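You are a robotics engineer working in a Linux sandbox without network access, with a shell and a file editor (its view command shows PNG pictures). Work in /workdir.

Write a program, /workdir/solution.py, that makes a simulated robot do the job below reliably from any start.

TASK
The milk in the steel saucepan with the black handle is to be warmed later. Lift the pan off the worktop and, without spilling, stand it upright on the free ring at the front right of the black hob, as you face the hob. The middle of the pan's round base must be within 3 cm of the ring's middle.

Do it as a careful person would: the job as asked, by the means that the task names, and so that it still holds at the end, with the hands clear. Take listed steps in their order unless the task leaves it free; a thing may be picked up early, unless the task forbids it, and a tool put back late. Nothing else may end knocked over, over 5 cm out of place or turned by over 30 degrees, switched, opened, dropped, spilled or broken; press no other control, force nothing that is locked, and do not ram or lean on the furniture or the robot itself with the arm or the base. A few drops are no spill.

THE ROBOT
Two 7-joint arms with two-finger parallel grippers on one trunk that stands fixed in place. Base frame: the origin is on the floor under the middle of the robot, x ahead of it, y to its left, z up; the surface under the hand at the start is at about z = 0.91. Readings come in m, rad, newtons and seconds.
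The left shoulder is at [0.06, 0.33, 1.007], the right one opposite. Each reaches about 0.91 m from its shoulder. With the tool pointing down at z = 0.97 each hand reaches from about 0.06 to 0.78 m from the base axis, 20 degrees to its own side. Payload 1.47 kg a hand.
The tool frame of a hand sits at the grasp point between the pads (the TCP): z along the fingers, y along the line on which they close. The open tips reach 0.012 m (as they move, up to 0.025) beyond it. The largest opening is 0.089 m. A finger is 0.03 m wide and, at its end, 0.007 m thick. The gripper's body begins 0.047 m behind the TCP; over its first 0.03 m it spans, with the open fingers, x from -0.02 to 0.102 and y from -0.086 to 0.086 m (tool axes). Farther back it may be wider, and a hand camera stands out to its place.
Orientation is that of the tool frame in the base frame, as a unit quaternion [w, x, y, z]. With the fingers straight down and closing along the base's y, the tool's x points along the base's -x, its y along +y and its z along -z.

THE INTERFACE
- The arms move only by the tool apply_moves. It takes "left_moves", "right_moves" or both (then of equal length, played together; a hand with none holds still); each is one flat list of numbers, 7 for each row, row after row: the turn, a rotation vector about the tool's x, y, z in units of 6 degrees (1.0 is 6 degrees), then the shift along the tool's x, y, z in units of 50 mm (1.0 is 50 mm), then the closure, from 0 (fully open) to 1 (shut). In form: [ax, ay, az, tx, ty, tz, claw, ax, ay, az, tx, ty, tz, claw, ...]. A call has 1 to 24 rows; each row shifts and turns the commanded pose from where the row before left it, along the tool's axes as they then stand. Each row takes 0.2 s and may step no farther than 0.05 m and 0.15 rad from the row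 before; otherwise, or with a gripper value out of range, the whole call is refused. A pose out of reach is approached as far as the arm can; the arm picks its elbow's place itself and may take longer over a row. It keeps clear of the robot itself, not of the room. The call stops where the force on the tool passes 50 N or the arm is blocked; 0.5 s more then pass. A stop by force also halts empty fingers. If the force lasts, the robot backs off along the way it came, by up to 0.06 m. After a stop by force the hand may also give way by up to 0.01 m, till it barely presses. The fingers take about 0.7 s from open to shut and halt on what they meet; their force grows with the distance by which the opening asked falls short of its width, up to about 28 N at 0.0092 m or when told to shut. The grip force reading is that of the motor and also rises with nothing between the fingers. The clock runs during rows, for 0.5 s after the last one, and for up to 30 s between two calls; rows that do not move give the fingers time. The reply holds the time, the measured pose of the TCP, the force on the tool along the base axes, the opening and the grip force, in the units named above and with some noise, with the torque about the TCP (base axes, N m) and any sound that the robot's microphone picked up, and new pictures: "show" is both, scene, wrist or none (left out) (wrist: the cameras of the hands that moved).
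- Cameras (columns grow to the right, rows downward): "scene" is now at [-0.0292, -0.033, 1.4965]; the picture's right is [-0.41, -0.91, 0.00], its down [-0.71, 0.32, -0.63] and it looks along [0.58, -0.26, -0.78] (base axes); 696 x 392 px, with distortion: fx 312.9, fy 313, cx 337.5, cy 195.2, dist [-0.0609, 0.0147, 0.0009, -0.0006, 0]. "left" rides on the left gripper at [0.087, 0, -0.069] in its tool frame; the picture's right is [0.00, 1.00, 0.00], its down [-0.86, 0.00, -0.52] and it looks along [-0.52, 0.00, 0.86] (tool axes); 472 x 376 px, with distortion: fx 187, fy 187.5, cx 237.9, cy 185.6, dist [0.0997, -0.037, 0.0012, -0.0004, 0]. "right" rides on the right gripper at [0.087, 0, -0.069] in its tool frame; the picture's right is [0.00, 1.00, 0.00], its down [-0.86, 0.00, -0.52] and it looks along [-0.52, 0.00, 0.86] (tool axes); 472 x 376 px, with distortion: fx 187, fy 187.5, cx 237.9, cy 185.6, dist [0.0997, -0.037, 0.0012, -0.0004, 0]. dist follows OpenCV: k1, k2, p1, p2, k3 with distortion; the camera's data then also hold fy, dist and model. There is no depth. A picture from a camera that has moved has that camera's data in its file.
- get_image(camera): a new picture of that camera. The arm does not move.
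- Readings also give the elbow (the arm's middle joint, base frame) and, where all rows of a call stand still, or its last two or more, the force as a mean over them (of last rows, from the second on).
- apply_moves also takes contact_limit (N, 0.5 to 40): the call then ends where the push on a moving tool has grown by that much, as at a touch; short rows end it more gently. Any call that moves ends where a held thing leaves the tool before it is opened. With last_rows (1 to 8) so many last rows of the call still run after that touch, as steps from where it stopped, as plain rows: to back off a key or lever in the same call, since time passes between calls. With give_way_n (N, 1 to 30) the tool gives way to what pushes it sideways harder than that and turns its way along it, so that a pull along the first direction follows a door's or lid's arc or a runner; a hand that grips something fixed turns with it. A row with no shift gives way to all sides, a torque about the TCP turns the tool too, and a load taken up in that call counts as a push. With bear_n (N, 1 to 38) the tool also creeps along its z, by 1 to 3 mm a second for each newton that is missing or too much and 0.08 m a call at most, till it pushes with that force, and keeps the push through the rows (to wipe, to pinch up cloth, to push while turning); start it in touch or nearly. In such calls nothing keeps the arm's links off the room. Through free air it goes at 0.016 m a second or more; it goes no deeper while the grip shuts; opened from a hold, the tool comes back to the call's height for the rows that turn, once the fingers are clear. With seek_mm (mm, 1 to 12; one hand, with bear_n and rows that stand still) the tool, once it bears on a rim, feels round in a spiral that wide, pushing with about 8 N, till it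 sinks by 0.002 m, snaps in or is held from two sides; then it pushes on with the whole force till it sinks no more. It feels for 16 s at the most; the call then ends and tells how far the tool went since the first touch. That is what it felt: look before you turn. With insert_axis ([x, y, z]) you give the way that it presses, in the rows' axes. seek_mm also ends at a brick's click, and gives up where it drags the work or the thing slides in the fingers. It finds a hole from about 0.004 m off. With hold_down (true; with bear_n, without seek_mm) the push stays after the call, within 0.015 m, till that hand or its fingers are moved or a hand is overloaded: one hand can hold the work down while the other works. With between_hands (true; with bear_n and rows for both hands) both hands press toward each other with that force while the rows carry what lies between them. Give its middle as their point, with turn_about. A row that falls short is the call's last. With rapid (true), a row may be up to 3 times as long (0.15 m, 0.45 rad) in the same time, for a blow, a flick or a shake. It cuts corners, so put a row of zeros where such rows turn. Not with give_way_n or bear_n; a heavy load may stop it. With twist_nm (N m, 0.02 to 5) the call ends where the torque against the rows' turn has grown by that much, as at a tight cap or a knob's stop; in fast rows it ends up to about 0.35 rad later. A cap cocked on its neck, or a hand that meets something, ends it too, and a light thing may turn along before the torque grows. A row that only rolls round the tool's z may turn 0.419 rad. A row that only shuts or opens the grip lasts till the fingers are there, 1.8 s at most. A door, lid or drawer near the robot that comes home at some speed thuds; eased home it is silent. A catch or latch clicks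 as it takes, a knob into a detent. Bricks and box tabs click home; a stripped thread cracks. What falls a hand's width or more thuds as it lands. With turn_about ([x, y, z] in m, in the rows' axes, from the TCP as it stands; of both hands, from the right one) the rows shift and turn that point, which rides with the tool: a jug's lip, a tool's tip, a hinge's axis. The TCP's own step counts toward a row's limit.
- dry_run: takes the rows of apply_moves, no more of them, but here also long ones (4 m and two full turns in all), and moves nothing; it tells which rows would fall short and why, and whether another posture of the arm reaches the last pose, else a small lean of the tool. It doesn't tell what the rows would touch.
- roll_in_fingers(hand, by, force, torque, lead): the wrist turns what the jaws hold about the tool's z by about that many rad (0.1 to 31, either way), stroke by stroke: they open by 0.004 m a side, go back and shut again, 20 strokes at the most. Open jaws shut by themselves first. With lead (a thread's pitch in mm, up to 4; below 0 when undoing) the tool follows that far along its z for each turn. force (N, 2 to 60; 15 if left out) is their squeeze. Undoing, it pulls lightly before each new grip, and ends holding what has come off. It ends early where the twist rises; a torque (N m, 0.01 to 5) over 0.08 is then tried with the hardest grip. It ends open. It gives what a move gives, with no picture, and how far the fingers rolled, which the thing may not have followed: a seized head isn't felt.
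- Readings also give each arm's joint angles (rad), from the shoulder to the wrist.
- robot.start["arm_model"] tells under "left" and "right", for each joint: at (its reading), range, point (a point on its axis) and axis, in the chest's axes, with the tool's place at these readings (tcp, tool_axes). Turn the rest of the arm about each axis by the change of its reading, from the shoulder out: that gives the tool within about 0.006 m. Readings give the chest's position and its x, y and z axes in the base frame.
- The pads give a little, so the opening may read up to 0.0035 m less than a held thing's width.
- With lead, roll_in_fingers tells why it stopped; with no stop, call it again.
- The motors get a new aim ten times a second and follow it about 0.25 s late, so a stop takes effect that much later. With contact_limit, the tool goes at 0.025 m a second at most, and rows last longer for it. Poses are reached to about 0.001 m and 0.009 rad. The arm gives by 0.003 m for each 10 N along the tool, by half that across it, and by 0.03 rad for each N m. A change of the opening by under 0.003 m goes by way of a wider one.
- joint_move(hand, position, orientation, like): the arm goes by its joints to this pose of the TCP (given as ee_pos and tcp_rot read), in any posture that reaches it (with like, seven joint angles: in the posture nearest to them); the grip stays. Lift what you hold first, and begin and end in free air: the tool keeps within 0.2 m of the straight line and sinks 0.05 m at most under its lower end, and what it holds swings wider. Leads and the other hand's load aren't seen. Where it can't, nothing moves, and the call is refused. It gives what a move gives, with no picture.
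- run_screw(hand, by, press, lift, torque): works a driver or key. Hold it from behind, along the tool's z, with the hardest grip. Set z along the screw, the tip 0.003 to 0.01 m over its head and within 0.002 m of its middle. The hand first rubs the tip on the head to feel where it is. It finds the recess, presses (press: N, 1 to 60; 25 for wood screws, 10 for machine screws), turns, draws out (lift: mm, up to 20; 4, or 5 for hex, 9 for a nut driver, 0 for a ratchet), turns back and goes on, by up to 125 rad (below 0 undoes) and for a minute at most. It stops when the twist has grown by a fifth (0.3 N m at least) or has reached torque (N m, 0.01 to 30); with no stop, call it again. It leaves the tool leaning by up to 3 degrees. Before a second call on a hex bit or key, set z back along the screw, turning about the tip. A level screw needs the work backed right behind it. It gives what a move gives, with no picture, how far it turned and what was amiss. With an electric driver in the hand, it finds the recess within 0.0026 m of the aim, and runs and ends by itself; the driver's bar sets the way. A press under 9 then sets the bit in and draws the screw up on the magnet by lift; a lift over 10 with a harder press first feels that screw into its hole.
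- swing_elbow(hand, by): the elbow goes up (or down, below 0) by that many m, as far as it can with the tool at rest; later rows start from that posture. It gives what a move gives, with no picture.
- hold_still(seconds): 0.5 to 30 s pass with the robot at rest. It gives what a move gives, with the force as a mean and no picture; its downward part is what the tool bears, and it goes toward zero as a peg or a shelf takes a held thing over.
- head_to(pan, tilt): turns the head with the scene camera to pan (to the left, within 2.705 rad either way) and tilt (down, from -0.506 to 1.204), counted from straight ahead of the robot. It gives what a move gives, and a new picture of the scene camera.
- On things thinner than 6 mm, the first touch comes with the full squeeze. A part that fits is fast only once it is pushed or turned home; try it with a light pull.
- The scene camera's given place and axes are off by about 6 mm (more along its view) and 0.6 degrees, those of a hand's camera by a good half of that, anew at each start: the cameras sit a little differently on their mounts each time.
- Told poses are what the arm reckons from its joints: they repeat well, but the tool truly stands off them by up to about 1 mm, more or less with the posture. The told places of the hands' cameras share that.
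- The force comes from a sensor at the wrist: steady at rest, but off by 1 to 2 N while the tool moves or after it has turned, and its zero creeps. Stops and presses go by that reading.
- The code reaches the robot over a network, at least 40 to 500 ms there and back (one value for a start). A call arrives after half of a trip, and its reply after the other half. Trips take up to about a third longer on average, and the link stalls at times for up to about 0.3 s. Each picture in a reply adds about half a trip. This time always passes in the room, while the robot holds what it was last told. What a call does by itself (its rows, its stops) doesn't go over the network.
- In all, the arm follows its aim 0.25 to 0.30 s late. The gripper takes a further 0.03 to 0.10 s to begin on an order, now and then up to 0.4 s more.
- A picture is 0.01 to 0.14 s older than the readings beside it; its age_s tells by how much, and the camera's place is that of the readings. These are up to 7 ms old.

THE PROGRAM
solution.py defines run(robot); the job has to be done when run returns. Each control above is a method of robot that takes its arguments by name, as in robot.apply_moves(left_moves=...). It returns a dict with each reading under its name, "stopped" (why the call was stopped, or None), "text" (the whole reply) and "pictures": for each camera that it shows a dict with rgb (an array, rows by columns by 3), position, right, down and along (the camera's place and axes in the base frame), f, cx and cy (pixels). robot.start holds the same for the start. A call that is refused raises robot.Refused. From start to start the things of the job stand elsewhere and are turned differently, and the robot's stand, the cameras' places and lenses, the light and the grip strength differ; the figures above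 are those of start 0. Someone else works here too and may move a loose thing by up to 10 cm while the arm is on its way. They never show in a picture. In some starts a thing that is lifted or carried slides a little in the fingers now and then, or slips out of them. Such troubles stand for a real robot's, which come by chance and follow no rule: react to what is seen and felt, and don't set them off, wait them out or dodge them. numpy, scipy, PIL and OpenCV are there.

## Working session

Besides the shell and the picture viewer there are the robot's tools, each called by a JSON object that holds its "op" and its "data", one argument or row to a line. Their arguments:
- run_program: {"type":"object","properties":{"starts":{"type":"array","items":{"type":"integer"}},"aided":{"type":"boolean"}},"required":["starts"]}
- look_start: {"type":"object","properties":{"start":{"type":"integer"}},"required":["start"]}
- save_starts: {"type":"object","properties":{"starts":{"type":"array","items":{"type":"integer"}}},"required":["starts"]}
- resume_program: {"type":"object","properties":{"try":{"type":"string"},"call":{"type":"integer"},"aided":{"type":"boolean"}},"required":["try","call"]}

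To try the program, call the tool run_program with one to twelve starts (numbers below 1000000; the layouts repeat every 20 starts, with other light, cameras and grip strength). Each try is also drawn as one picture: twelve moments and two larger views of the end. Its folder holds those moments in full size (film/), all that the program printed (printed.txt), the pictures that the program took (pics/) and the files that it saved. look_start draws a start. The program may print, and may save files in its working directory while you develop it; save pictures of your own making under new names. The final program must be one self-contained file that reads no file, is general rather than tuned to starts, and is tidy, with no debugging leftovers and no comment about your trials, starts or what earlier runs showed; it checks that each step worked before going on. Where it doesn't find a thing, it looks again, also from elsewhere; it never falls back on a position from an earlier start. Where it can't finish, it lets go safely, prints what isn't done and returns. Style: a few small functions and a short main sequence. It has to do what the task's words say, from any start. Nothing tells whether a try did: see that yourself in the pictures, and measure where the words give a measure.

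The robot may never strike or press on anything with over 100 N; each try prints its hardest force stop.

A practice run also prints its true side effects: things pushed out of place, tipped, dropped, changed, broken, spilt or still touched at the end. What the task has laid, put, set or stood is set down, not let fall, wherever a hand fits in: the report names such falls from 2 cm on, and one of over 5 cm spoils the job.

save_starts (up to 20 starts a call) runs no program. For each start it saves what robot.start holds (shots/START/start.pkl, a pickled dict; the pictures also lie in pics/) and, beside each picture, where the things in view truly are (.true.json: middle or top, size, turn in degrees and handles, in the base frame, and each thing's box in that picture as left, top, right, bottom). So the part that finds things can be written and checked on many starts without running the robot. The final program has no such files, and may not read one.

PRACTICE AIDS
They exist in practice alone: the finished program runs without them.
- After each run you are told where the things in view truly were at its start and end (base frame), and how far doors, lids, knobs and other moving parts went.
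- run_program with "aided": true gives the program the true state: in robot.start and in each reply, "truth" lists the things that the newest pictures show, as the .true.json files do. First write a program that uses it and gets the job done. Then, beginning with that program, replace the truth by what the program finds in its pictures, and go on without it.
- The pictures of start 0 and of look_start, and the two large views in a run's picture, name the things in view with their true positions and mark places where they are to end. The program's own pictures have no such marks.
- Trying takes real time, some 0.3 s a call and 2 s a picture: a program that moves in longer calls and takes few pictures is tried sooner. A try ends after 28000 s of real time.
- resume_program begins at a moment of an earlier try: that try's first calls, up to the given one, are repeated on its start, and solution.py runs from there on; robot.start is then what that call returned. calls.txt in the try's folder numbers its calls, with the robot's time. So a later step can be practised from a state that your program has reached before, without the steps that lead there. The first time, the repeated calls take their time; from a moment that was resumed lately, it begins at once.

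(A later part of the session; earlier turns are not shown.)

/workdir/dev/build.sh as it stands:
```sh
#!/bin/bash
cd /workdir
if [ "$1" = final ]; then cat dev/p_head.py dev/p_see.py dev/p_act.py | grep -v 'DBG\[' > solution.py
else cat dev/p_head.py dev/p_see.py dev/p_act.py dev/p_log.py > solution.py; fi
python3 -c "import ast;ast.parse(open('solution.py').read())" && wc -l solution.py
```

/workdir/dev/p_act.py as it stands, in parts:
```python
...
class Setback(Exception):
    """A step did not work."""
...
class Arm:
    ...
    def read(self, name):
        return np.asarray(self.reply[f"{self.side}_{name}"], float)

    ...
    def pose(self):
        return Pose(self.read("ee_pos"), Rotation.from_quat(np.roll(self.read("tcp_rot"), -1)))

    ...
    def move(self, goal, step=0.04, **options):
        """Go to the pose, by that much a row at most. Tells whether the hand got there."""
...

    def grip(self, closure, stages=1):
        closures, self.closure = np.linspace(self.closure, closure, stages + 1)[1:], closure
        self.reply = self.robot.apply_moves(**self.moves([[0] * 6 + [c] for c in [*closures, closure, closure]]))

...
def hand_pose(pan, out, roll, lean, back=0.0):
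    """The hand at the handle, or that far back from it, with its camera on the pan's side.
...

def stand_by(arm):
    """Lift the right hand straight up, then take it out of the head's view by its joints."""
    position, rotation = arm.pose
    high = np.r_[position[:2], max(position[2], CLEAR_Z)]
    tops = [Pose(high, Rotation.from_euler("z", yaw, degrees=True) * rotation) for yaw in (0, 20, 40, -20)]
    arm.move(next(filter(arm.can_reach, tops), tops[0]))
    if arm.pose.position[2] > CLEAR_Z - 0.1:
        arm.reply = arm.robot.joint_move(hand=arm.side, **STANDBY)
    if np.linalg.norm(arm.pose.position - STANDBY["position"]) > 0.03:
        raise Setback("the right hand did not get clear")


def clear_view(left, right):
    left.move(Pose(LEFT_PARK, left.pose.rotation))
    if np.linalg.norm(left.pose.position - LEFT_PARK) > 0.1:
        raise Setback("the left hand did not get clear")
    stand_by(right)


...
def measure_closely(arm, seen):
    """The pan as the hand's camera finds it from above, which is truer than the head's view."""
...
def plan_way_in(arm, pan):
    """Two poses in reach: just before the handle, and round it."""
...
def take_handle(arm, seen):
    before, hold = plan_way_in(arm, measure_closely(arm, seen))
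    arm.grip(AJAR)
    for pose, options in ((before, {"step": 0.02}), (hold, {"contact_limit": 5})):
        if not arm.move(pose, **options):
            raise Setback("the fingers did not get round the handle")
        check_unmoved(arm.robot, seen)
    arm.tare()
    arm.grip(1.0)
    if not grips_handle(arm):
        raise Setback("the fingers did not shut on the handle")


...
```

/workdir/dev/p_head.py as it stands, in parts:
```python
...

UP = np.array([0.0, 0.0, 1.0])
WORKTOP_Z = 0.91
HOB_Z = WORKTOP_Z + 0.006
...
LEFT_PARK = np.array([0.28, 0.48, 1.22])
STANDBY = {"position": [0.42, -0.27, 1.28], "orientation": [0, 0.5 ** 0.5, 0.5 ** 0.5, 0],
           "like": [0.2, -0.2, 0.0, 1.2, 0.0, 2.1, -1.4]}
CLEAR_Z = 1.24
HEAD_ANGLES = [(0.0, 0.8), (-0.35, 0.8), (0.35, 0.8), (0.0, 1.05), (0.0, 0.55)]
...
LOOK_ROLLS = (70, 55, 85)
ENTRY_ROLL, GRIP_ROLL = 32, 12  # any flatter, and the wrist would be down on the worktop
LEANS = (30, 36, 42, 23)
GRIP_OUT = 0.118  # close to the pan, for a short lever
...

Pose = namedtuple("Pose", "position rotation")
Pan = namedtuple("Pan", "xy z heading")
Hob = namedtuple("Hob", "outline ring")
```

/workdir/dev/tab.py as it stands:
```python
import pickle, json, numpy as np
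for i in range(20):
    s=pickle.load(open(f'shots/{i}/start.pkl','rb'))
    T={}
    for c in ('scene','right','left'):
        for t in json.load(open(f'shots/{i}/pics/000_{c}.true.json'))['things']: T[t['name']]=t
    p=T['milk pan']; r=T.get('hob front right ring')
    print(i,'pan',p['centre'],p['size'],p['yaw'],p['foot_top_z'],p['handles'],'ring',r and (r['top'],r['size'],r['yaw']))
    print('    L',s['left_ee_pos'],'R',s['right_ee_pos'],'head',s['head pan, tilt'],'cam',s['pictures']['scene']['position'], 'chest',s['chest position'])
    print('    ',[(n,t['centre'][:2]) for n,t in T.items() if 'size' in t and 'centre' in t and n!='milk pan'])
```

```bash
cd /workdir; cat dev/sim.py; echo ------; cat dev/sim3.py; echo -----; cat dev/ik.py | head -80; cat runs/012_*/log.txt | head -70 | cut -c1-260
```

```text
import sys; sys.path.insert(0,'dev')
from ik import *
DBG={}
exec(open('/workdir/dev/p_head.py').read()+open('/workdir/dev/p_see.py').read()+open('/workdir/dev/p_act.py').read())
np.set_printoptions(precision=2,suppress=True,linewidth=200)
M=S['arm_model']['right']; lo,hi=np.array(M['range']).T
def jac(q):
    R=np.eye(3); t=np.array([0,0,1.007]); P=[];A=[]
    for a,p,ax,qi in zip(M['at'],M['point'],M['axis'],q):
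        ax=np.array(ax)/np.linalg.norm(ax); p=np.array(p); P.append(R@p+t); A.append(R@ax)
        Ri=Rot.from_rotvec(ax*(qi-a)).as_matrix(); t=t+R@(p-Ri@p); R=R@Ri
    tcp=R@np.array(M['tcp'])+t; P=np.array(P);A=np.array(A)
    return tcp,R@np.array(M['tool_axes']).T,np.r_[np.cross(A,tcp-P).T,A.T],P
def follow(q,goal,n=25):
    p0,R0,_,_=jac(q); R0=Rot.from_matrix(R0); rv=(R0.inv()*goal.rotation).as_rotvec()
    for t in np.linspace(0,1,n+1)[1:]:
        p=p0+t*(goal.position-p0); R=R0*Rot.from_rotvec(rv*t)
        for _ in range(4):
            a,b,J,_=jac(q); e=np.r_[p-a,(R*Rot.from_matrix(b).inv()).as_rotvec()]
            q=np.clip(q+J.T@np.linalg.solve(J@J.T+1e-5*np.eye(6),e),lo,hi)
    return q
def solve(goal,like):
    return ik(goal.position,goal.rotation.as_matrix(),np.array(like,float))
if __name__=='__main__':
  for xy,ring in (([0.618,-0.09],[0.627,0.129]),([0.637,-0.152],[0.627,0.079]),([0.497,-0.159],[0.527,0.079]),([0.591,-0.041],[0.627,0.179])):
    pan=Pan(np.array(xy),0.91,-np.pi/2); hold=hand_pose(pan,GRIP_OUT,12,30); end=shifted(hold,np.r_[np.array(ring)-xy,0.035])
    q=np.array([0.15,-0.1,0,1.2,0,2.0,-1.4]); out=[]
    for g in (hand_pose(pan,0.012,70,30,0.173),hand_pose(pan,GRIP_OUT,32,30,0.06),hold,end): q=follow(q,g); out.append(q)
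    print(*out)
    q,e=solve(shifted(hand_pose(pan,GRIP_OUT,12,30,0.06),0.09*UP),[0.2,-0.2,0,2.7,-0.7,-0.5,-1.3]); out=[q]
    for g in (hand_pose(pan,GRIP_OUT,12,30,0.06),hold,end): q=follow(q,g); out.append(q)
    print('   J',*out)
------
from sim import *
LIKE=[0.1,-0.3,-0.1,2.1,-1.7,-0.8,-0.2]
def err(q,g):
    a,b,_,_=jac(q); return np.linalg.norm(a-g.position)+0.1*(g.rotation*Rot.from_matrix(b).inv()).magnitude()
for xy,hd in (([0.637,-0.152],-90),([0.497,-0.159],-90),([0.591,-0.041],-90),([0.72,-0.1],-90),([0.42,-0.1],-90),([0.55,-0.25],-90),([0.62,0.16],-90),([0.52,0.06],-105),([0.55,-0.1],-115),([0.55,-0.1],-65)):
  for yaw in (15,30):
    pan=Pan(np.array(xy),0.91,np.radians(hd)); hold=hand_pose(pan,GRIP_OUT,12,30); look=hand_pose(pan,0.012,70,30,0.173)
    q0=follow(follow(np.array([0.15,-0.1,0,1.2,0,2.0,-1.4]),look),shifted(look,0.135*UP),8)
    before=hand_pose(pan,GRIP_OUT,22,30,0.06); top=Pose(np.r_[before.position[:2],1.24],Rot.from_euler('z',yaw,degrees=True)*hold.rotation)
    q,e=solve(top,LIKE)
    P=np.array([jac(q0+t*(q-q0))[0] for t in np.linspace(0,1,11)]); dev=P-np.linspace(P[0],P[-1],11)
    out=[q]
    for g in (before,hold): q=follow(q,g,15); out.append(q); e+=err(q,g)
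    print(xy,hd,yaw,'dev',np.round(dev[np.argmax(np.linalg.norm(dev,axis=1))],2).tolist(),'minz %.2f e %.3f'%(P[:,2].min(),e),np.round(out[0],1),np.round(out[2],1))
-----
import numpy as np, pickle
from scipy.spatial.transform import Rotation as Rot
from scipy.optimize import least_squares
S=pickle.load(open('/workdir/shots/0/start.pkl','rb'))
def fk(q,h='right',pts=False):
    m=S['arm_model'][h]; R=np.eye(3); t=np.array([0,0,1.007]); P=[]
    for a,p,ax,qi in zip(m['at'],m['point'],m['axis'],q):
        ax=np.array(ax)/np.linalg.norm(ax); p=np.array(p); P.append(R@p+t)
        Ri=Rot.from_rotvec(ax*(qi-a)).as_matrix()
        t=t+R@(p-Ri@p); R=R@Ri
    out=(R@np.array(m['tcp'])+t, R@np.array(m['tool_axes']).T)
    return out+(np.array(P),) if pts else out
def ik(p,R,q0,h='right',w=0.01):
    lo,hi=np.array(S['arm_model'][h]['range']).T
    def f(q,w,qq):
        a,b=fk(q,h); return np.r_[(a-p)*3,Rot.from_matrix(b@R.T).as_rotvec(),w*(q-qq)]
    r=least_squares(f,np.clip(q0,lo+.06,hi-.06),bounds=(lo+.05,hi-.05),args=(w,q0))
    return r.x,np.linalg.norm(r.fun[:6])
def side(theta,head=-np.pi/2,slope=np.radians(15)):
    u=np.array([np.cos(head),np.sin(head),0]); up=np.array([0,0,1.])
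    h=u*np.cos(slope)+up*np.sin(slope); n=up*np.cos(slope)-u*np.sin(slope); f=np.cross(up,u)
    z=f*np.cos(theta)-n*np.sin(theta)
    return np.c_[h,np.cross(z,h),z]
if __name__=='__main__':
    np.set_printoptions(precision=2,suppress=True,linewidth=200)
    rng=np.random.default_rng(0)
    lo,hi=np.array(S['arm_model']['right']['range']).T
    for p in ([0.49,-0.28,0.975],[0.53,0.02,1.0]):
        print(p); out=[]
        for k in range(40):
            q,e=ik(np.array(p),side(np.radians(25)),rng.uniform(lo,hi))
            if e<0.003:
                P=fk(q,pts=True)[2]
                if P[3][2]>1.15: out.append((q,P))
        for q,P in sorted(out,key=lambda a:a[0][6]): print(q,'elbow',P[3],'wrist',P[5])
  0.0 run<_run_code start [] p[0.371,-0.126,1.19] F[0.0,0.0,0.0] T[0.0,0.0,0.0] gap 0.0887/0.0 q[1.1,-0.3,-0.4,1.7,-0.1,1.7,-2.5]
      TRUE milk pan [0.618, -0.09, 0.986, -90.0, 0.0] {'centre': [0.615, -0.165, 0.959], 'tilt': 0, 'foot_top_z': [0.91, 1.008]}
      TRUE hob front right ring [0.627, 0.129, 0.916] 
  3.1 clear_view<run apply_moves [12]
 -1.0 can_reach<stand_by dry_run [1] every row is in reach
  4.4 stand_by<clear_view apply_moves [2] p[0.371,-0.126,1.24] F[-0.1,0.0,0.1] T[-0.01,-0.03,0.0] gap 0.0887/0.0 q[1.1,-0.2,-0.4,1.4,-0.1,1.9,-2.5]
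  6.5 stand_by<clear_view joint_move ['right'] p[0.42,-0.27,1.28] F[-0.3,0.7,-0.3] T[-0.1,-0.08,-0.03] gap 0.0887/0.2 q[0.2,-0.1,-0.0,1.2,-0.0,2.0,-1.4]
  7.9 search<run head_to [0.0,0.8]
      dbg {'ring': [0.746, 0.291], 'find_hob1': [0.63, 0.13]}
 12.6 search<run head_to [0.0,0.8]
      dbg {'pan': [0.485, 0.604, 0.544], 'find_pan1': [0.622, -0.091, -87.105]}
 16.3 measure_closely<take_handle apply_moves [10] p[0.569,-0.151,1.104] F[-0.2,0.5,-0.3] T[-0.07,-0.07,-0.08] gap 0.0887/0.1 q[0.3,-0.1,-0.0,1.9,0.2,1.0,-1.6]
 -1.0 check_unmoved<measure_closely get_image ['scene']
      dbg {'rim': 0.499, 'find_rim1': [0.622, -0.09]}
 -1.0 measure_closely<take_handle get_image ['right']
      dbg {'pan': [0.441, 0.692, 0.567], 'find_pan1': [0.61, -0.086, -89.425]}
 -1.0 can_reach<plan_way_in dry_run [2] every row is in reach
 19.7 grip<take_handle apply_moves [3] p[0.569,-0.151,1.104] F[-0.4,0.4,-0.2] T[-0.06,-0.08,-0.08] gap 0.0521/0.0 q[0.3,-0.1,-0.0,1.9,0.2,1.0,-1.6]
 22.6 take_handle<run apply_moves [10] p[0.565,-0.226,1.009] F[-0.1,0.0,-0.1] T[0.01,-0.02,-0.04] gap 0.0521/0.1 q[1.4,-0.4,-1.0,2.5,1.2,-0.2,-3.1]
 -1.0 check_unmoved<take_handle get_image ['scene']
      dbg {'rim': 0.515, 'find_rim1': [0.622, -0.09]}
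 26.3 take_handle<run apply_moves [5,5] p[0.608,-0.203,0.975] F[0.0,-0.2,0.4] T[-0.01,0.07,0.03] gap 0.0521/0.0 q[2.0,-1.0,-1.6,2.6,0.3,-0.8,-2.9]
 -1.0 check_unmoved<take_handle get_image ['scene']
      dbg {'rim': 0.499, 'find_rim1': [0.623, -0.09]}
 28.1 load<tare hold_still [0.5] p[0.608,-0.203,0.975] F[0.1,-0.2,0.2] T[-0.01,0.04,0.04] gap 0.0521/0.1 q[2.0,-1.0,-1.6,2.6,0.3,-0.8,-2.9]
 29.9 grip<take_handle apply_moves [3] p[0.608,-0.203,0.975] F[1.0,-0.8,0.3] T[-0.01,0.05,-0.08] gap 0.0195/27.5 q[2.0,-1.0,-1.6,2.6,0.3,-0.8,-2.9]
 32.4 carry<bring_over_ring apply_moves [9] p[0.608,-0.203,1.009] F[0.2,-0.2,-6.1] T[-0.62,0.12,0.03] gap 0.0195/27.3 q[1.9,-0.8,-1.6,2.6,0.1,-0.7,-2.6]
      TRUE milk pan [0.62, -0.09, 1.022, -91.0, 1.0] {'centre': [0.614, -0.165, 0.993], 'tilt': 1, 'foot_top_z': [0.942, 1.045]}
 33.5 load<carry hold_still [0.5] p[0.608,-0.203,1.009] F[0.1,-0.1,-6.1] T[-0.62,0.11,0.02] gap 0.0195/28.0 q[1.9,-0.8,-1.6,2.6,0.1,-0.7,-2.6]
 36.3 carry<bring_over_ring apply_moves [10] p[0.611,-0.13,1.01] F[0.1,-0.1,-5.8] T[-0.61,0.14,0.04] gap 0.0195/27.9 q[2.2,-0.7,-1.7,2.5,0.3,-0.8,-2.6]
      TRUE milk pan [0.623, -0.017, 1.022, -91.0, 0.0] {'centre': [0.617, -0.092, 0.994], 'tilt': 0, 'foot_top_z': [0.944, 1.045]}
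 37.5 load<carry hold_still [0.5] p[0.61,-0.13,1.01] F[0.2,-0.2,-6.2] T[-0.62,0.1,0.04] gap 0.0195/28.5 q[2.2,-0.7,-1.7,2.5,0.3,-0.8,-2.6]
      TRUE milk pan [0.623, -0.017, 1.022, -91.0, 1.0] {'centre': [0.617, -0.092, 0.994], 'tilt': 1, 'foot_top_z': [0.944, 1.045]}
 40.4 carry<bring_over_ring apply_moves [10] p[0.614,-0.056,1.01] F[0.0,-0.1,-5.7] T[-0.61,0.1,-0.01] gap 0.0195/27.7 q[2.6,-0.7,-1.8,2.3,0.4,-0.9,-2.6]
      TRUE milk pan [0.626, 0.057, 1.022, -91.0, 0.0] {'centre': [0.62, -0.018, 0.994], 'tilt': 0, 'foot_top_z': [0.944, 1.044]}
 41.6 load<carry hold_still [0.5] p[0.614,-0.056,1.01] F[0.0,0.0,-6.2] T[-0.62,0.1,0.0] gap 0.0195/27.8 q[2.6,-0.7,-1.8,2.3,0.4,-0.9,-2.6]
 44.4 carry<bring_over_ring apply_moves [10] p[0.616,0.017,1.009] F[-0.1,-0.2,-6.1] T[-0.63,0.09,0.02] gap 0.0195/27.3 q[2.9,-0.7,-2.0,2.1,0.6,-0.9,-2.7]
      TRUE milk pan [0.628, 0.13, 1.021, -91.0, 1.0] {'centre': [0.623, 0.055, 0.994], 'tilt': 1, 'foot_top_z': [0.942, 1.045]}
 45.6 load<carry hold_still [0.5] p[0.616,0.017,1.009] F[0.1,-0.1,-6.2] T[-0.62,0.1,0.02] gap 0.0195/27.9 q[2.9,-0.7,-2.0,2.1,0.6,-0.9,-2.7]
 -1.0 bring_over_ring<run get_image ['scene']
      dbg {'rim': 0.805, 'find_rim1': [0.629, 0.133]}
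 50.1 set_down<let_go apply_moves [19,3] p[0.616,0.017,0.98] F[-0.3,-0.2,-3.5] T[-0.45,0.0,0.0] gap 0.0195/27.2 q[2.9,-0.8,-2.0,2.1,0.5,-1.0,-2.6] STOP stopped in row 16 (right hand): the force on the tool changed by as much as was asked; the commanded pose no
      TRUE milk pan [0.628, 0.13, 0.992, -91.0, 0.0] {'centre': [0.623, 0.056, 0.965], 'tilt': 0, 'foot_top_z': [0.915, 1.015]}
 51.3 load<set_down hold_still [0.5] p[0.617,0.018,0.981] F[-0.2,0.4,-3.6] T[-0.4,-0.02,0.05] gap 0.0195/27.6 q[2.9,-0.8,-2.0,2.1,0.5,-1.0,-2.7]
 54.2 grip<let_go apply_moves [8] p[0.617,0.017,0.981] F[-0.3,0.0,0.0] T[0.01,0.0,-0.01] gap 0.0515/0.1 q[2.9,-0.8,-2.0,2.1,0.5,-1.0,-2.7]
 -1.0 can_reach<draw_back dry_run [1] every row is in reach
 56.1 draw_back<let_go apply_moves [5] p[0.566,-0.009,0.999] F[0.1,0.1,0.1] T[-0.01,0.02,-0.01] gap 0.0515/0.0 q[2.8,-0.7,-1.9,2.4,0.5,-1.0,-2.6]
 -1.0 can_reach<stand_by dry_run [1] every row is in reach
 59.7 stand_by<let_go apply_moves [10] p[0.566,-0.01,1.241] F[-0.1,0.0,0.2] T[-0.01,0.03,-0.01] gap 0.0515/0.0 q[3.0,0.2,-2.5,2.1,0.4,-0.1,-1.9]
 63.8 stand_by<let_go joint_move ['right'] p[0.42,-0.27,1.28] F[-0.5,1.0,-0.7] T[-0.13,-0.11,0.0] gap 0.0515/0.0 q[0.2,-0.1,-0.1,1.2,-0.0,2.0,-1.4]
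 65.5 grip<let_go apply_moves [3] p[0.42,-0.27,1.28] F[-0.4,1.1,-0.7] T[-0.16,-0.09,0.0] gap 0.0887/0.1 q[0.2,-0.1,-0.1,1.2,-0.0,2.0,-1.4]
 66.7 search<run head_to [0.0,0.8]
      dbg {'pan': [0.796, 0.481, 0.638], 'find_pan1': [0.636, 0.132, -88.643], 'find_pan2': [0.629, 0.132, -88.515]}
 69.7 _run_code<_run_module_as_main end [] p[0.42,-0.27,1.28] F[-0.6,1.1,-0.7] T[-0.15,-0.11,0.0] gap 0.0887/0.1 q[0.2,-0.1,-0.1,1.2,-0.0,2.0,-1.4]
  0.0 run<_run_code start [] p[0.323,-0.632,1.134] F[0.0,0.0,0.0] T[0.0,0.0,0.0] gap 0.0888/0.1 q[-0.5,-0.2,-0.3,1.8,-0.1,1.6,2.3]
      TRUE milk pan [0.497, -0.159, 0.986, -90.0, 0.0] {'centre': [0.493, -0.234, 0.959], 'tilt': 0, 'foot_top_z': [0.91, 1.008]}
      TRUE hob front right ring [0.527, 0.079, 0.916] 
  3.5 clear_view<run apply_moves [14]
 -1.0 can_reach<stand_by dry_run [1] every row is in reach
  5.0 stand_by<clear_view apply_moves [4] p[0.323,-0.632,1.24] F[0.5,0.1,0.0] T[-0.03,0.06,0.01] gap 0.0888/0.2 q[-0.5,-0.1,-0.3,1.3,-0.0,1.9,2.3]
 10.1 stand_by<clear_view joint_move ['right'] p[0.42,-0.27,1.279] F[-2.3,0.4,-0.2] T[-0.06,-0.36,0.01] gap 0.0888/0.1 q[0.1,-0.1,0.0,1.2,0.0,2.0,-1.4]
 11.4 search<run head_to [0.0,0.8]
      dbg {'ring': [0.762, 0.297], 'find_hob1': [0.536, 0.084]}
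 15.3 search<run head_to [0.0,0.8]
      dbg {'pan': [0.459, 0.727, 0.593], 'find_pan1': [0.506, -0.157, -89.231]}
 18.0 measure_closely<take_handle apply_moves [7] p[0.453,-0.216,1.106] F[-2.2,0.9,0.3] T[-0.13,-0.28,-0.13] gap 0.0888/0.1 q[0.3,-0.5,-0.1,2.3,0.2,1.1,-1.6]
 -1.0 check_unmoved<measure_closely get_image ['scene']
      dbg {'rim': 0.474, 'find_rim1': [0.506, -0.155]}
 -1.0 measure_closely<take_handle get_image ['right']
      dbg {'pan': [0.416, 0.527, 0.472], 'find_pan1': [0.499, -0.156, -90.578]}
```

```bash
cd /workdir; cp dev/p_act.py dev/p_act_v1.py; cp dev/p_head.py dev/p_head_v1.py
python3 - <<'E'
import re
h=open('dev/p_head.py').read()
h=h.replace('''STANDBY = {"position": [0.42, -0.27, 1.28], "orientation": [0, 0.5 ** 0.5, 0.5 ** 0.5, 0],
           "like": [0.2, -0.2, 0.0, 1.2, 0.0, 2.1, -1.4]}
''','''STANDBY = Pose(np.array([0.42, -0.27, 1.28]), Rotation.from_quat([1, 1, 0, 0]))
STANDBY_JOINTS = [0.2, -0.2, 0.0, 1.2, 0.0, 2.1, -1.4]
SIDEWAYS_JOINTS = [0.1, -0.3, -0.1, 2.1, -1.7, -0.8, -0.2]
''')
t='''Pose = namedtuple("Pose", "position rotation")
Pan = namedtuple("Pan", "xy z heading")
Hob = namedtuple("Hob", "outline ring")
'''
h=h.replace(t,'').replace('UP = np.array',t+'\nUP = np.array').rstrip()+'\n\n'
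h=h.replace('ENTRY_ROLL, GRIP_ROLL = 32, 12','ENTRY_ROLL, GRIP_ROLL = 25, 12')
open('dev/p_head.py','w').write(h)
a=open('dev/p_act.py').read()
a=a.replace('''    def grip(self, closure''','''    def swing(self, goal, joints):
        """Go to the pose by the joints, in the posture nearest to those given. Tells whether the hand got there."""
        self.reply = self.robot.joint_move(hand=self.side, position=goal.position.tolist(), like=joints,
                                           orientation=np.roll(goal.rotation.as_quat(), 1).tolist())
        return np.linalg.norm(self.pose.position - goal.position) < 0.03

    def grip(self, closure''')
i=a.index('def stand_by'); j=a.index('def clear_view')
a=a[:i]+'''def overhead(pose, yaw):
    """The pose at a height that clears everything on the worktop, turned left by so many degrees."""
    position = np.r_[pose.position[:2], max(pose.position[2], CLEAR_Z)]
    return Pose(position, Rotation.from_euler("z", yaw, degrees=True) * pose.rotation)


def rise(arm, yaws):
    tops = [overhead(arm.pose, yaw) for yaw in yaws]
    arm.move(next(filter(arm.can_reach, tops), tops[0]))
    if arm.pose.position[2] < CLEAR_Z - 0.1:
        raise Setback("the right hand cannot rise")


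def stand_by(arm, yaws=(0, 20, 40, -20)):
    """Lift the right hand straight up, then take it out of the head's view by its joints."""
    rise(arm, yaws)
    if not arm.swing(STANDBY, STANDBY_JOINTS):
        raise Setback("the right hand did not get clear")


'''+a[j:]
a=a.replace('''    before, hold = plan_way_in(arm, measure_closely(arm, seen))
''','''    pan = measure_closely(arm, seen)
    rise(arm, (0,))
    if not arm.swing(overhead(hand_pose(pan, GRIP_OUT, GRIP_ROLL, LEANS[0], back=0.06), 15), SIDEWAYS_JOINTS):
        raise Setback("the hand did not turn sideways")
    before, hold = plan_way_in(arm, pan)
''')
a=a.replace('''    stand_by(arm)
    arm.grip(0.0)''','''    stand_by(arm, (20, 40, 0, -20))
    arm.grip(0.0)''')
open('dev/p_act.py','w').write(a)
E
dev/build.sh; python3 dev/tab.py 2>/dev/null | head -24
```

```text
538 solution.py
0 pan [0.537, -0.252, 0.959] [0.288, 0.145, 0.098] -90.0 [0.91, 1.008] [[0.541, -0.337, 0.986]] ring ([0.577, 0.079, 0.916], [0.12, 0.12], -90.0)
    L [0.367, 0.1347, 1.1374] R [0.4372, -0.233, 1.1688] head [-0.426, 0.887] cam [-0.0292 -0.033   1.4965] chest [-0.0001, 0.0, 1.007]
     [('teaspoon', [0.42, -0.4]), ('mug', [0.56, -0.468]), ('lid', [0.82, -0.19]), ('kettle', [0.76, -0.414])]
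1 pan [0.486, -0.189, 0.959] [0.288, 0.145, 0.098] -90.0 [0.91, 1.008] [[0.489, -0.274, 0.986]] ring ([0.527, 0.129, 0.916], [0.12, 0.12], -90.0)
    L [0.3741, 0.1144, 1.1534] R [0.3431, -0.1883, 1.1507] head [0.089, 0.997] cam [-0.0292  0.0064  1.4881] chest [0.0, -0.0, 1.007]
     [('teaspoon', [0.37, -0.35]), ('mug', [0.51, -0.418]), ('kettle', [0.71, -0.364]), ('lid', [0.77, -0.14])]
2 pan [0.571, -0.112, 0.959] [0.288, 0.145, 0.098] -90.0 [0.91, 1.008] [[0.574, -0.197, 0.986]] ring ([0.577, 0.179, 0.916], [0.12, 0.12], -90.0)
    L [0.327, 0.2158, 1.1552] R [0.3786, -0.573, 1.1197] head [-0.038, 0.777] cam [-0.0161 -0.0034  1.5057] chest [0.0001, 0.0, 1.007]
     [('teaspoon', [0.42, -0.3]), ('mug', [0.56, -0.368])]
3 pan [0.5, -0.167, 0.959] [0.288, 0.145, 0.098] -90.0 [0.91, 1.008] [[0.503, -0.252, 0.986]] ring ([0.527, 0.129, 0.916], [0.12, 0.12], -90.0)
    L [0.368, 0.136, 1.1577] R [0.368, -0.1343, 1.1978] head [0.19, 0.735] cam [-0.0157  0.0167  1.5093] chest [-0.0001, -0.0001, 1.0071]
     [('teaspoon', [0.37, -0.35]), ('mug', [0.51, -0.418]), ('lid', [0.77, -0.14])]
4 pan [0.615, -0.165, 0.959] [0.288, 0.145, 0.098] -90.0 [0.91, 1.008] [[0.618, -0.25, 0.986]] ring ([0.627, 0.129, 0.916], [0.12, 0.12], -90.0)
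    L [0.3469, 0.1811, 1.1663] R [0.3553, -0.6004, 1.1395] head [-0.024, 0.548] cam [-0.0072 -0.0024  1.5264] chest [0.0002, -0.0001, 1.007]
     [('teaspoon', [0.47, -0.35]), ('mug', [0.61, -0.418])]
5 pan [0.565, -0.188, 0.959] [0.288, 0.145, 0.098] -90.0 [0.91, 1.008] [[0.568, -0.273, 0.986]] ring ([0.577, 0.129, 0.916], [0.12, 0.12], -90.0)
    L [0.3531, 0.1693, 1.1409] R [0.3565, -0.1612, 1.192] head [0.115, 0.782] cam [-0.0169  0.0099  1.5052] chest [-0.0, -0.0, 1.0071]
     [('teaspoon', [0.42, -0.35]), ('mug', [0.56, -0.418])]
6 pan [0.493, -0.234, 0.959] [0.288, 0.145, 0.098] -90.0 [0.91, 1.008] [[0.497, -0.319, 0.986]] ring ([0.527, 0.079, 0.916], [0.12, 0.12], -90.0)
    L [0.383, 0.0786, 1.1387] R [0.3329, -0.2052, 1.1433] head [-0.356, 0.726] cam [-0.0193 -0.0308  1.51  ] chest [0.0001, -0.0001, 1.007]
     [('teaspoon', [0.37, -0.4]), ('mug', [0.51, -0.468]), ('lid', [0.77, -0.19])]
7 pan [0.588, -0.116, 0.959] [0.288, 0.145, 0.098] -90.0 [0.91, 1.008] [[0.591, -0.201, 0.986]] ring ([0.627, 0.179, 0.916], [0.12, 0.12], -90.0)
    L [0.3447, 0.1862, 1.1781] R [0.4677, -0.6463, 1.1443] head [-0.175, 0.634] cam [-0.0114 -0.016   1.5184] chest [0.0001, -0.0002, 1.0071]
     [('mug', [0.61, -0.368]), ('teaspoon', [0.47, -0.3])]
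```

{"op": "run_program", "data": {
  "starts": [4,13,18],
  "aided": true
}}

```text
start 4: the program ran to its end; ended at 123 s after 69 calls; force stops 0; side effects: none; picture: runs/013_start4/film.png
truly, at the start (base frame, m): milk pan middle [0.615, -0.165, 0.959], turned -90.0 degrees; hob front right ring top [0.627, 0.129, 0.916], turned -90.0 degrees; hob three zone key middle [0.472, 0.186, 0.916], slid to -0.0 (shut 0.0, open 0.002); hob four zone key middle [0.472, 0.146, 0.916], slid to -0.0 (shut 0.0, open 0.002); hob two zone key middle [0.472, 0.226, 0.916], slid to -0.0 (shut 0.0, open 0.002); hob one zone key middle [0.472, 0.266, 0.916], slid to -0.0 (shut 0.0, open 0.002); microwave door middle [0.586, -0.744, 0.991], turned to 0.0 degrees (shut 0.0, open 100.0); hob plus key middle [0.472, 0.326, 0.916], slid to -0.0 (shut 0.0, open 0.002); hob minus key middle [0.472, 0.366, 0.916], slid to -0.0 (shut 0.0, open 0.002); teaspoon middle [0.47, -0.35, 0.917], turned -80.0 degrees; oven temperature dial middle [0.365, 0.107, 0.816], turned to 0.0 degrees (shut 0.0, open 260.0); hob power key middle [0.472, 0.406, 0.916], slid to -0.0 (shut 0.0, open 0.002); mug middle [0.61, -0.418, 0.957], turned -90.0 degrees; microwave power dial middle [0.558, -0.974, 1.044], turned to 180.0 degrees (shut 0.0, open 180.0); oven mode dial middle [0.365, 0.447, 0.816], turned to 0.0 degrees (shut 0.0, open 270.0)
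truly, at the end (base frame, m): milk pan middle [0.603, 0.054, 0.965], turned -102.0 degrees; hob front right ring top [0.627, 0.129, 0.916], turned -90.0 degrees; hob power key middle [0.472, 0.406, 0.916], slid to -0.0 (shut 0.0, open 0.002); hob minus key middle [0.472, 0.366, 0.916], slid to -0.0 (shut 0.0, open 0.002); teaspoon middle [0.47, -0.35, 0.917], turned -80.0 degrees; hob plus key middle [0.472, 0.326, 0.916], slid to -0.0 (shut 0.0, open 0.002); mug middle [0.61, -0.418, 0.957], turned -90.0 degrees; oven mode dial middle [0.365, 0.447, 0.816], turned to 0.0 degrees (shut 0.0, open 270.0); hob one zone key middle [0.472, 0.266, 0.916], slid to -0.0 (shut 0.0, open 0.002); kettle lid middle [0.81, -0.336, 1.125], turned to -0.0 degrees (shut 0.0, open 82.0); hob two zone key middle [0.472, 0.226, 0.916], slid to -0.0 (shut 0.0, open 0.002)
truly, parts that move: hob three zone key slides from 0 (shut) to 2 (open) mm: -0 at the start, -0 to -0 on the way, -0 at the end; hob four zone key slides from 0 (shut) to 2 (open) mm: -0 at the start, -0 to -0 on the way, -0 at the end; hob two zone key slides from 0 (shut) to 2 (open) mm: -0 at the start, -0 to -0 on the way, -0 at the end; hob one zone key slides from 0 (shut) to 2 (open) mm: -0 at the start, -0 to -0 on the way, -0 at the end; microwave door turns from 0 (shut) to 100 (open) degrees: 0 at the start, 0 to 0 on the way, 0 at the end; hob plus key slides from 0 (shut) to 2 (open) mm: -0 at the start, -0 to -0 on the way, -0 at the end; hob minus key slides from 0 (shut) to 2 (open) mm: -0 at the start, -0 to -0 on the way, -0 at the end; oven temperature dial turns from 0 (shut) to 260 (open) degrees: 0 at the start, 0 to 0 on the way, 0 at the end
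Starting over: the pan has slipped in the fingers.
Done: the pan stands 6 mm from the middle of the ring.

start 13: the program ran to its end; ended at 83 s after 43 calls; force stops 0; side effects: none; picture: runs/013_start13/film.png
truly, at the start (base frame, m): milk pan middle [0.625, -0.177, 0.959], turned -90.0 degrees; hob front right ring top [0.627, 0.129, 0.916], turned -90.0 degrees; hob four zone key middle [0.472, 0.146, 0.916], slid to -0.0 (shut 0.0, open 0.002); hob three zone key middle [0.472, 0.186, 0.916], slid to -0.0 (shut 0.0, open 0.002); hob two zone key middle [0.472, 0.226, 0.916], slid to -0.0 (shut 0.0, open 0.002); hob one zone key middle [0.472, 0.266, 0.916], slid to -0.0 (shut 0.0, open 0.002); hob plus key middle [0.472, 0.326, 0.916], slid to -0.0 (shut 0.0, open 0.002); hob minus key middle [0.472, 0.366, 0.916], slid to -0.0 (shut 0.0, open 0.002); oven temperature dial middle [0.365, 0.107, 0.816], turned to 0.0 degrees (shut 0.0, open 260.0); hob power key middle [0.472, 0.406, 0.916], slid to -0.0 (shut 0.0, open 0.002); teaspoon middle [0.47, -0.35, 0.917], turned -80.0 degrees; mug middle [0.61, -0.418, 0.957], turned -90.0 degrees; oven mode dial middle [0.365, 0.447, 0.816], turned to 0.0 degrees (shut 0.0, open 270.0)
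truly, at the end (base frame, m): milk pan middle [0.621, 0.053, 0.965], turned -92.0 degrees; hob front right ring top [0.627, 0.129, 0.916], turned -90.0 degrees; hob power key middle [0.472, 0.406, 0.916], slid to -0.0 (shut 0.0, open 0.002); hob minus key middle [0.472, 0.366, 0.916], slid to -0.0 (shut 0.0, open 0.002); teaspoon middle [0.47, -0.35, 0.917], turned -80.0 degrees; hob plus key middle [0.472, 0.326, 0.916], slid to -0.0 (shut 0.0, open 0.002); mug middle [0.61, -0.418, 0.957], turned -90.0 degrees; oven mode dial middle [0.365, 0.447, 0.816], turned to 0.0 degrees (shut 0.0, open 270.0); hob one zone key middle [0.472, 0.266, 0.916], slid to -0.0 (shut 0.0, open 0.002); kettle lid middle [0.81, -0.336, 1.125], turned to -0.0 degrees (shut 0.0, open 82.0); hob two zone key middle [0.472, 0.226, 0.916], slid to -0.0 (shut 0.0, open 0.002)
truly, parts that move: hob four zone key slides from 0 (shut) to 2 (open) mm: -0 at the start, -0 to -0 on the way, -0 at the end; hob three zone key slides from 0 (shut) to 2 (open) mm: -0 at the start, -0 to -0 on the way, -0 at the end; hob two zone key slides from 0 (shut) to 2 (open) mm: -0 at the start, -0 to -0 on the way, -0 at the end; hob one zone key slides from 0 (shut) to 2 (open) mm: -0 at the start, -0 to -0 on the way, -0 at the end; hob plus key slides from 0 (shut) to 2 (open) mm: -0 at the start, -0 to -0 on the way, -0 at the end; hob minus key slides from 0 (shut) to 2 (open) mm: -0 at the start, -0 to -0 on the way, -0 at the end; oven temperature dial turns from 0 (shut) to 260 (open) degrees: 0 at the start, 0 to 0 on the way, 0 at the end; hob power key slides from 0 (shut) to 2 (open) mm: -0 at the start, -0 to -0 on the way, -0 at the end
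Done: the pan stands 3 mm from the middle of the ring.

start 18: the program ran to its end; ended at 81 s after 43 calls; force stops 0; side effects: none; picture: runs/013_start18/film.png
truly, at the start (base frame, m): milk pan middle [0.633, -0.227, 0.959], turned -90.0 degrees; hob front right ring top [0.627, 0.079, 0.916], turned -90.0 degrees; hob three zone key middle [0.472, 0.136, 0.916], slid to -0.0 (shut 0.0, open 0.002); hob two zone key middle [0.472, 0.176, 0.916], slid to -0.0 (shut 0.0, open 0.002); hob four zone key middle [0.472, 0.096, 0.916], slid to -0.0 (shut 0.0, open 0.002); hob one zone key middle [0.472, 0.216, 0.916], slid to -0.0 (shut 0.0, open 0.002); hob plus key middle [0.472, 0.276, 0.916], slid to -0.0 (shut 0.0, open 0.002); hob minus key middle [0.472, 0.316, 0.916], slid to -0.0 (shut 0.0, open 0.002); hob power key middle [0.472, 0.356, 0.916], slid to -0.0 (shut 0.0, open 0.002); oven temperature dial middle [0.365, 0.057, 0.816], turned to 0.0 degrees (shut 0.0, open 260.0); teaspoon middle [0.47, -0.4, 0.917], turned -80.0 degrees
truly, at the end (base frame, m): milk pan middle [0.627, -0.001, 0.965], turned -92.0 degrees; hob front right ring top [0.627, 0.079, 0.916], turned -90.0 degrees; hob power key middle [0.472, 0.356, 0.916], slid to -0.0 (shut 0.0, open 0.002); hob minus key middle [0.472, 0.316, 0.916], slid to -0.0 (shut 0.0, open 0.002); teaspoon middle [0.47, -0.4, 0.917], turned -80.0 degrees; hob plus key middle [0.472, 0.276, 0.916], slid to -0.0 (shut 0.0, open 0.002); oven mode dial middle [0.365, 0.397, 0.816], turned to 0.0 degrees (shut 0.0, open 270.0); mug middle [0.61, -0.468, 0.957], turned -90.0 degrees; kettle lid middle [0.81, -0.386, 1.125], turned to -0.0 degrees (shut 0.0, open 82.0);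 hob one zone key middle [0.472, 0.216, 0.916], slid to -0.0 (shut 0.0, open 0.002)
truly, parts that move: hob three zone key slides from 0 (shut) to 2 (open) mm: -0 at the start, -0 to -0 on the way, -0 at the end; hob two zone key slides from 0 (shut) to 2 (open) mm: -0 at the start, -0 to -0 on the way, -0 at the end; hob four zone key slides from 0 (shut) to 2 (open) mm: -0 at the start, -0 to -0 on the way, -0 at the end; hob one zone key slides from 0 (shut) to 2 (open) mm: -0 at the start, -0 to -0 on the way, -0 at the end; hob plus key slides from 0 (shut) to 2 (open) mm: -0 at the start, -0 to -0 on the way, -0 at the end; hob minus key slides from 0 (shut) to 2 (open) mm: -0 at the start, -0 to -0 on the way, -0 at the end; hob power key slides from 0 (shut) to 2 (open) mm: -0 at the start, -0 to -0 on the way, -0 at the end; oven temperature dial turns from 0 (shut) to 260 (open) degrees: 0 at the start, 0 to 0 on the way, 0 at the end
Done: the pan stands 6 mm from the middle of the ring.
```

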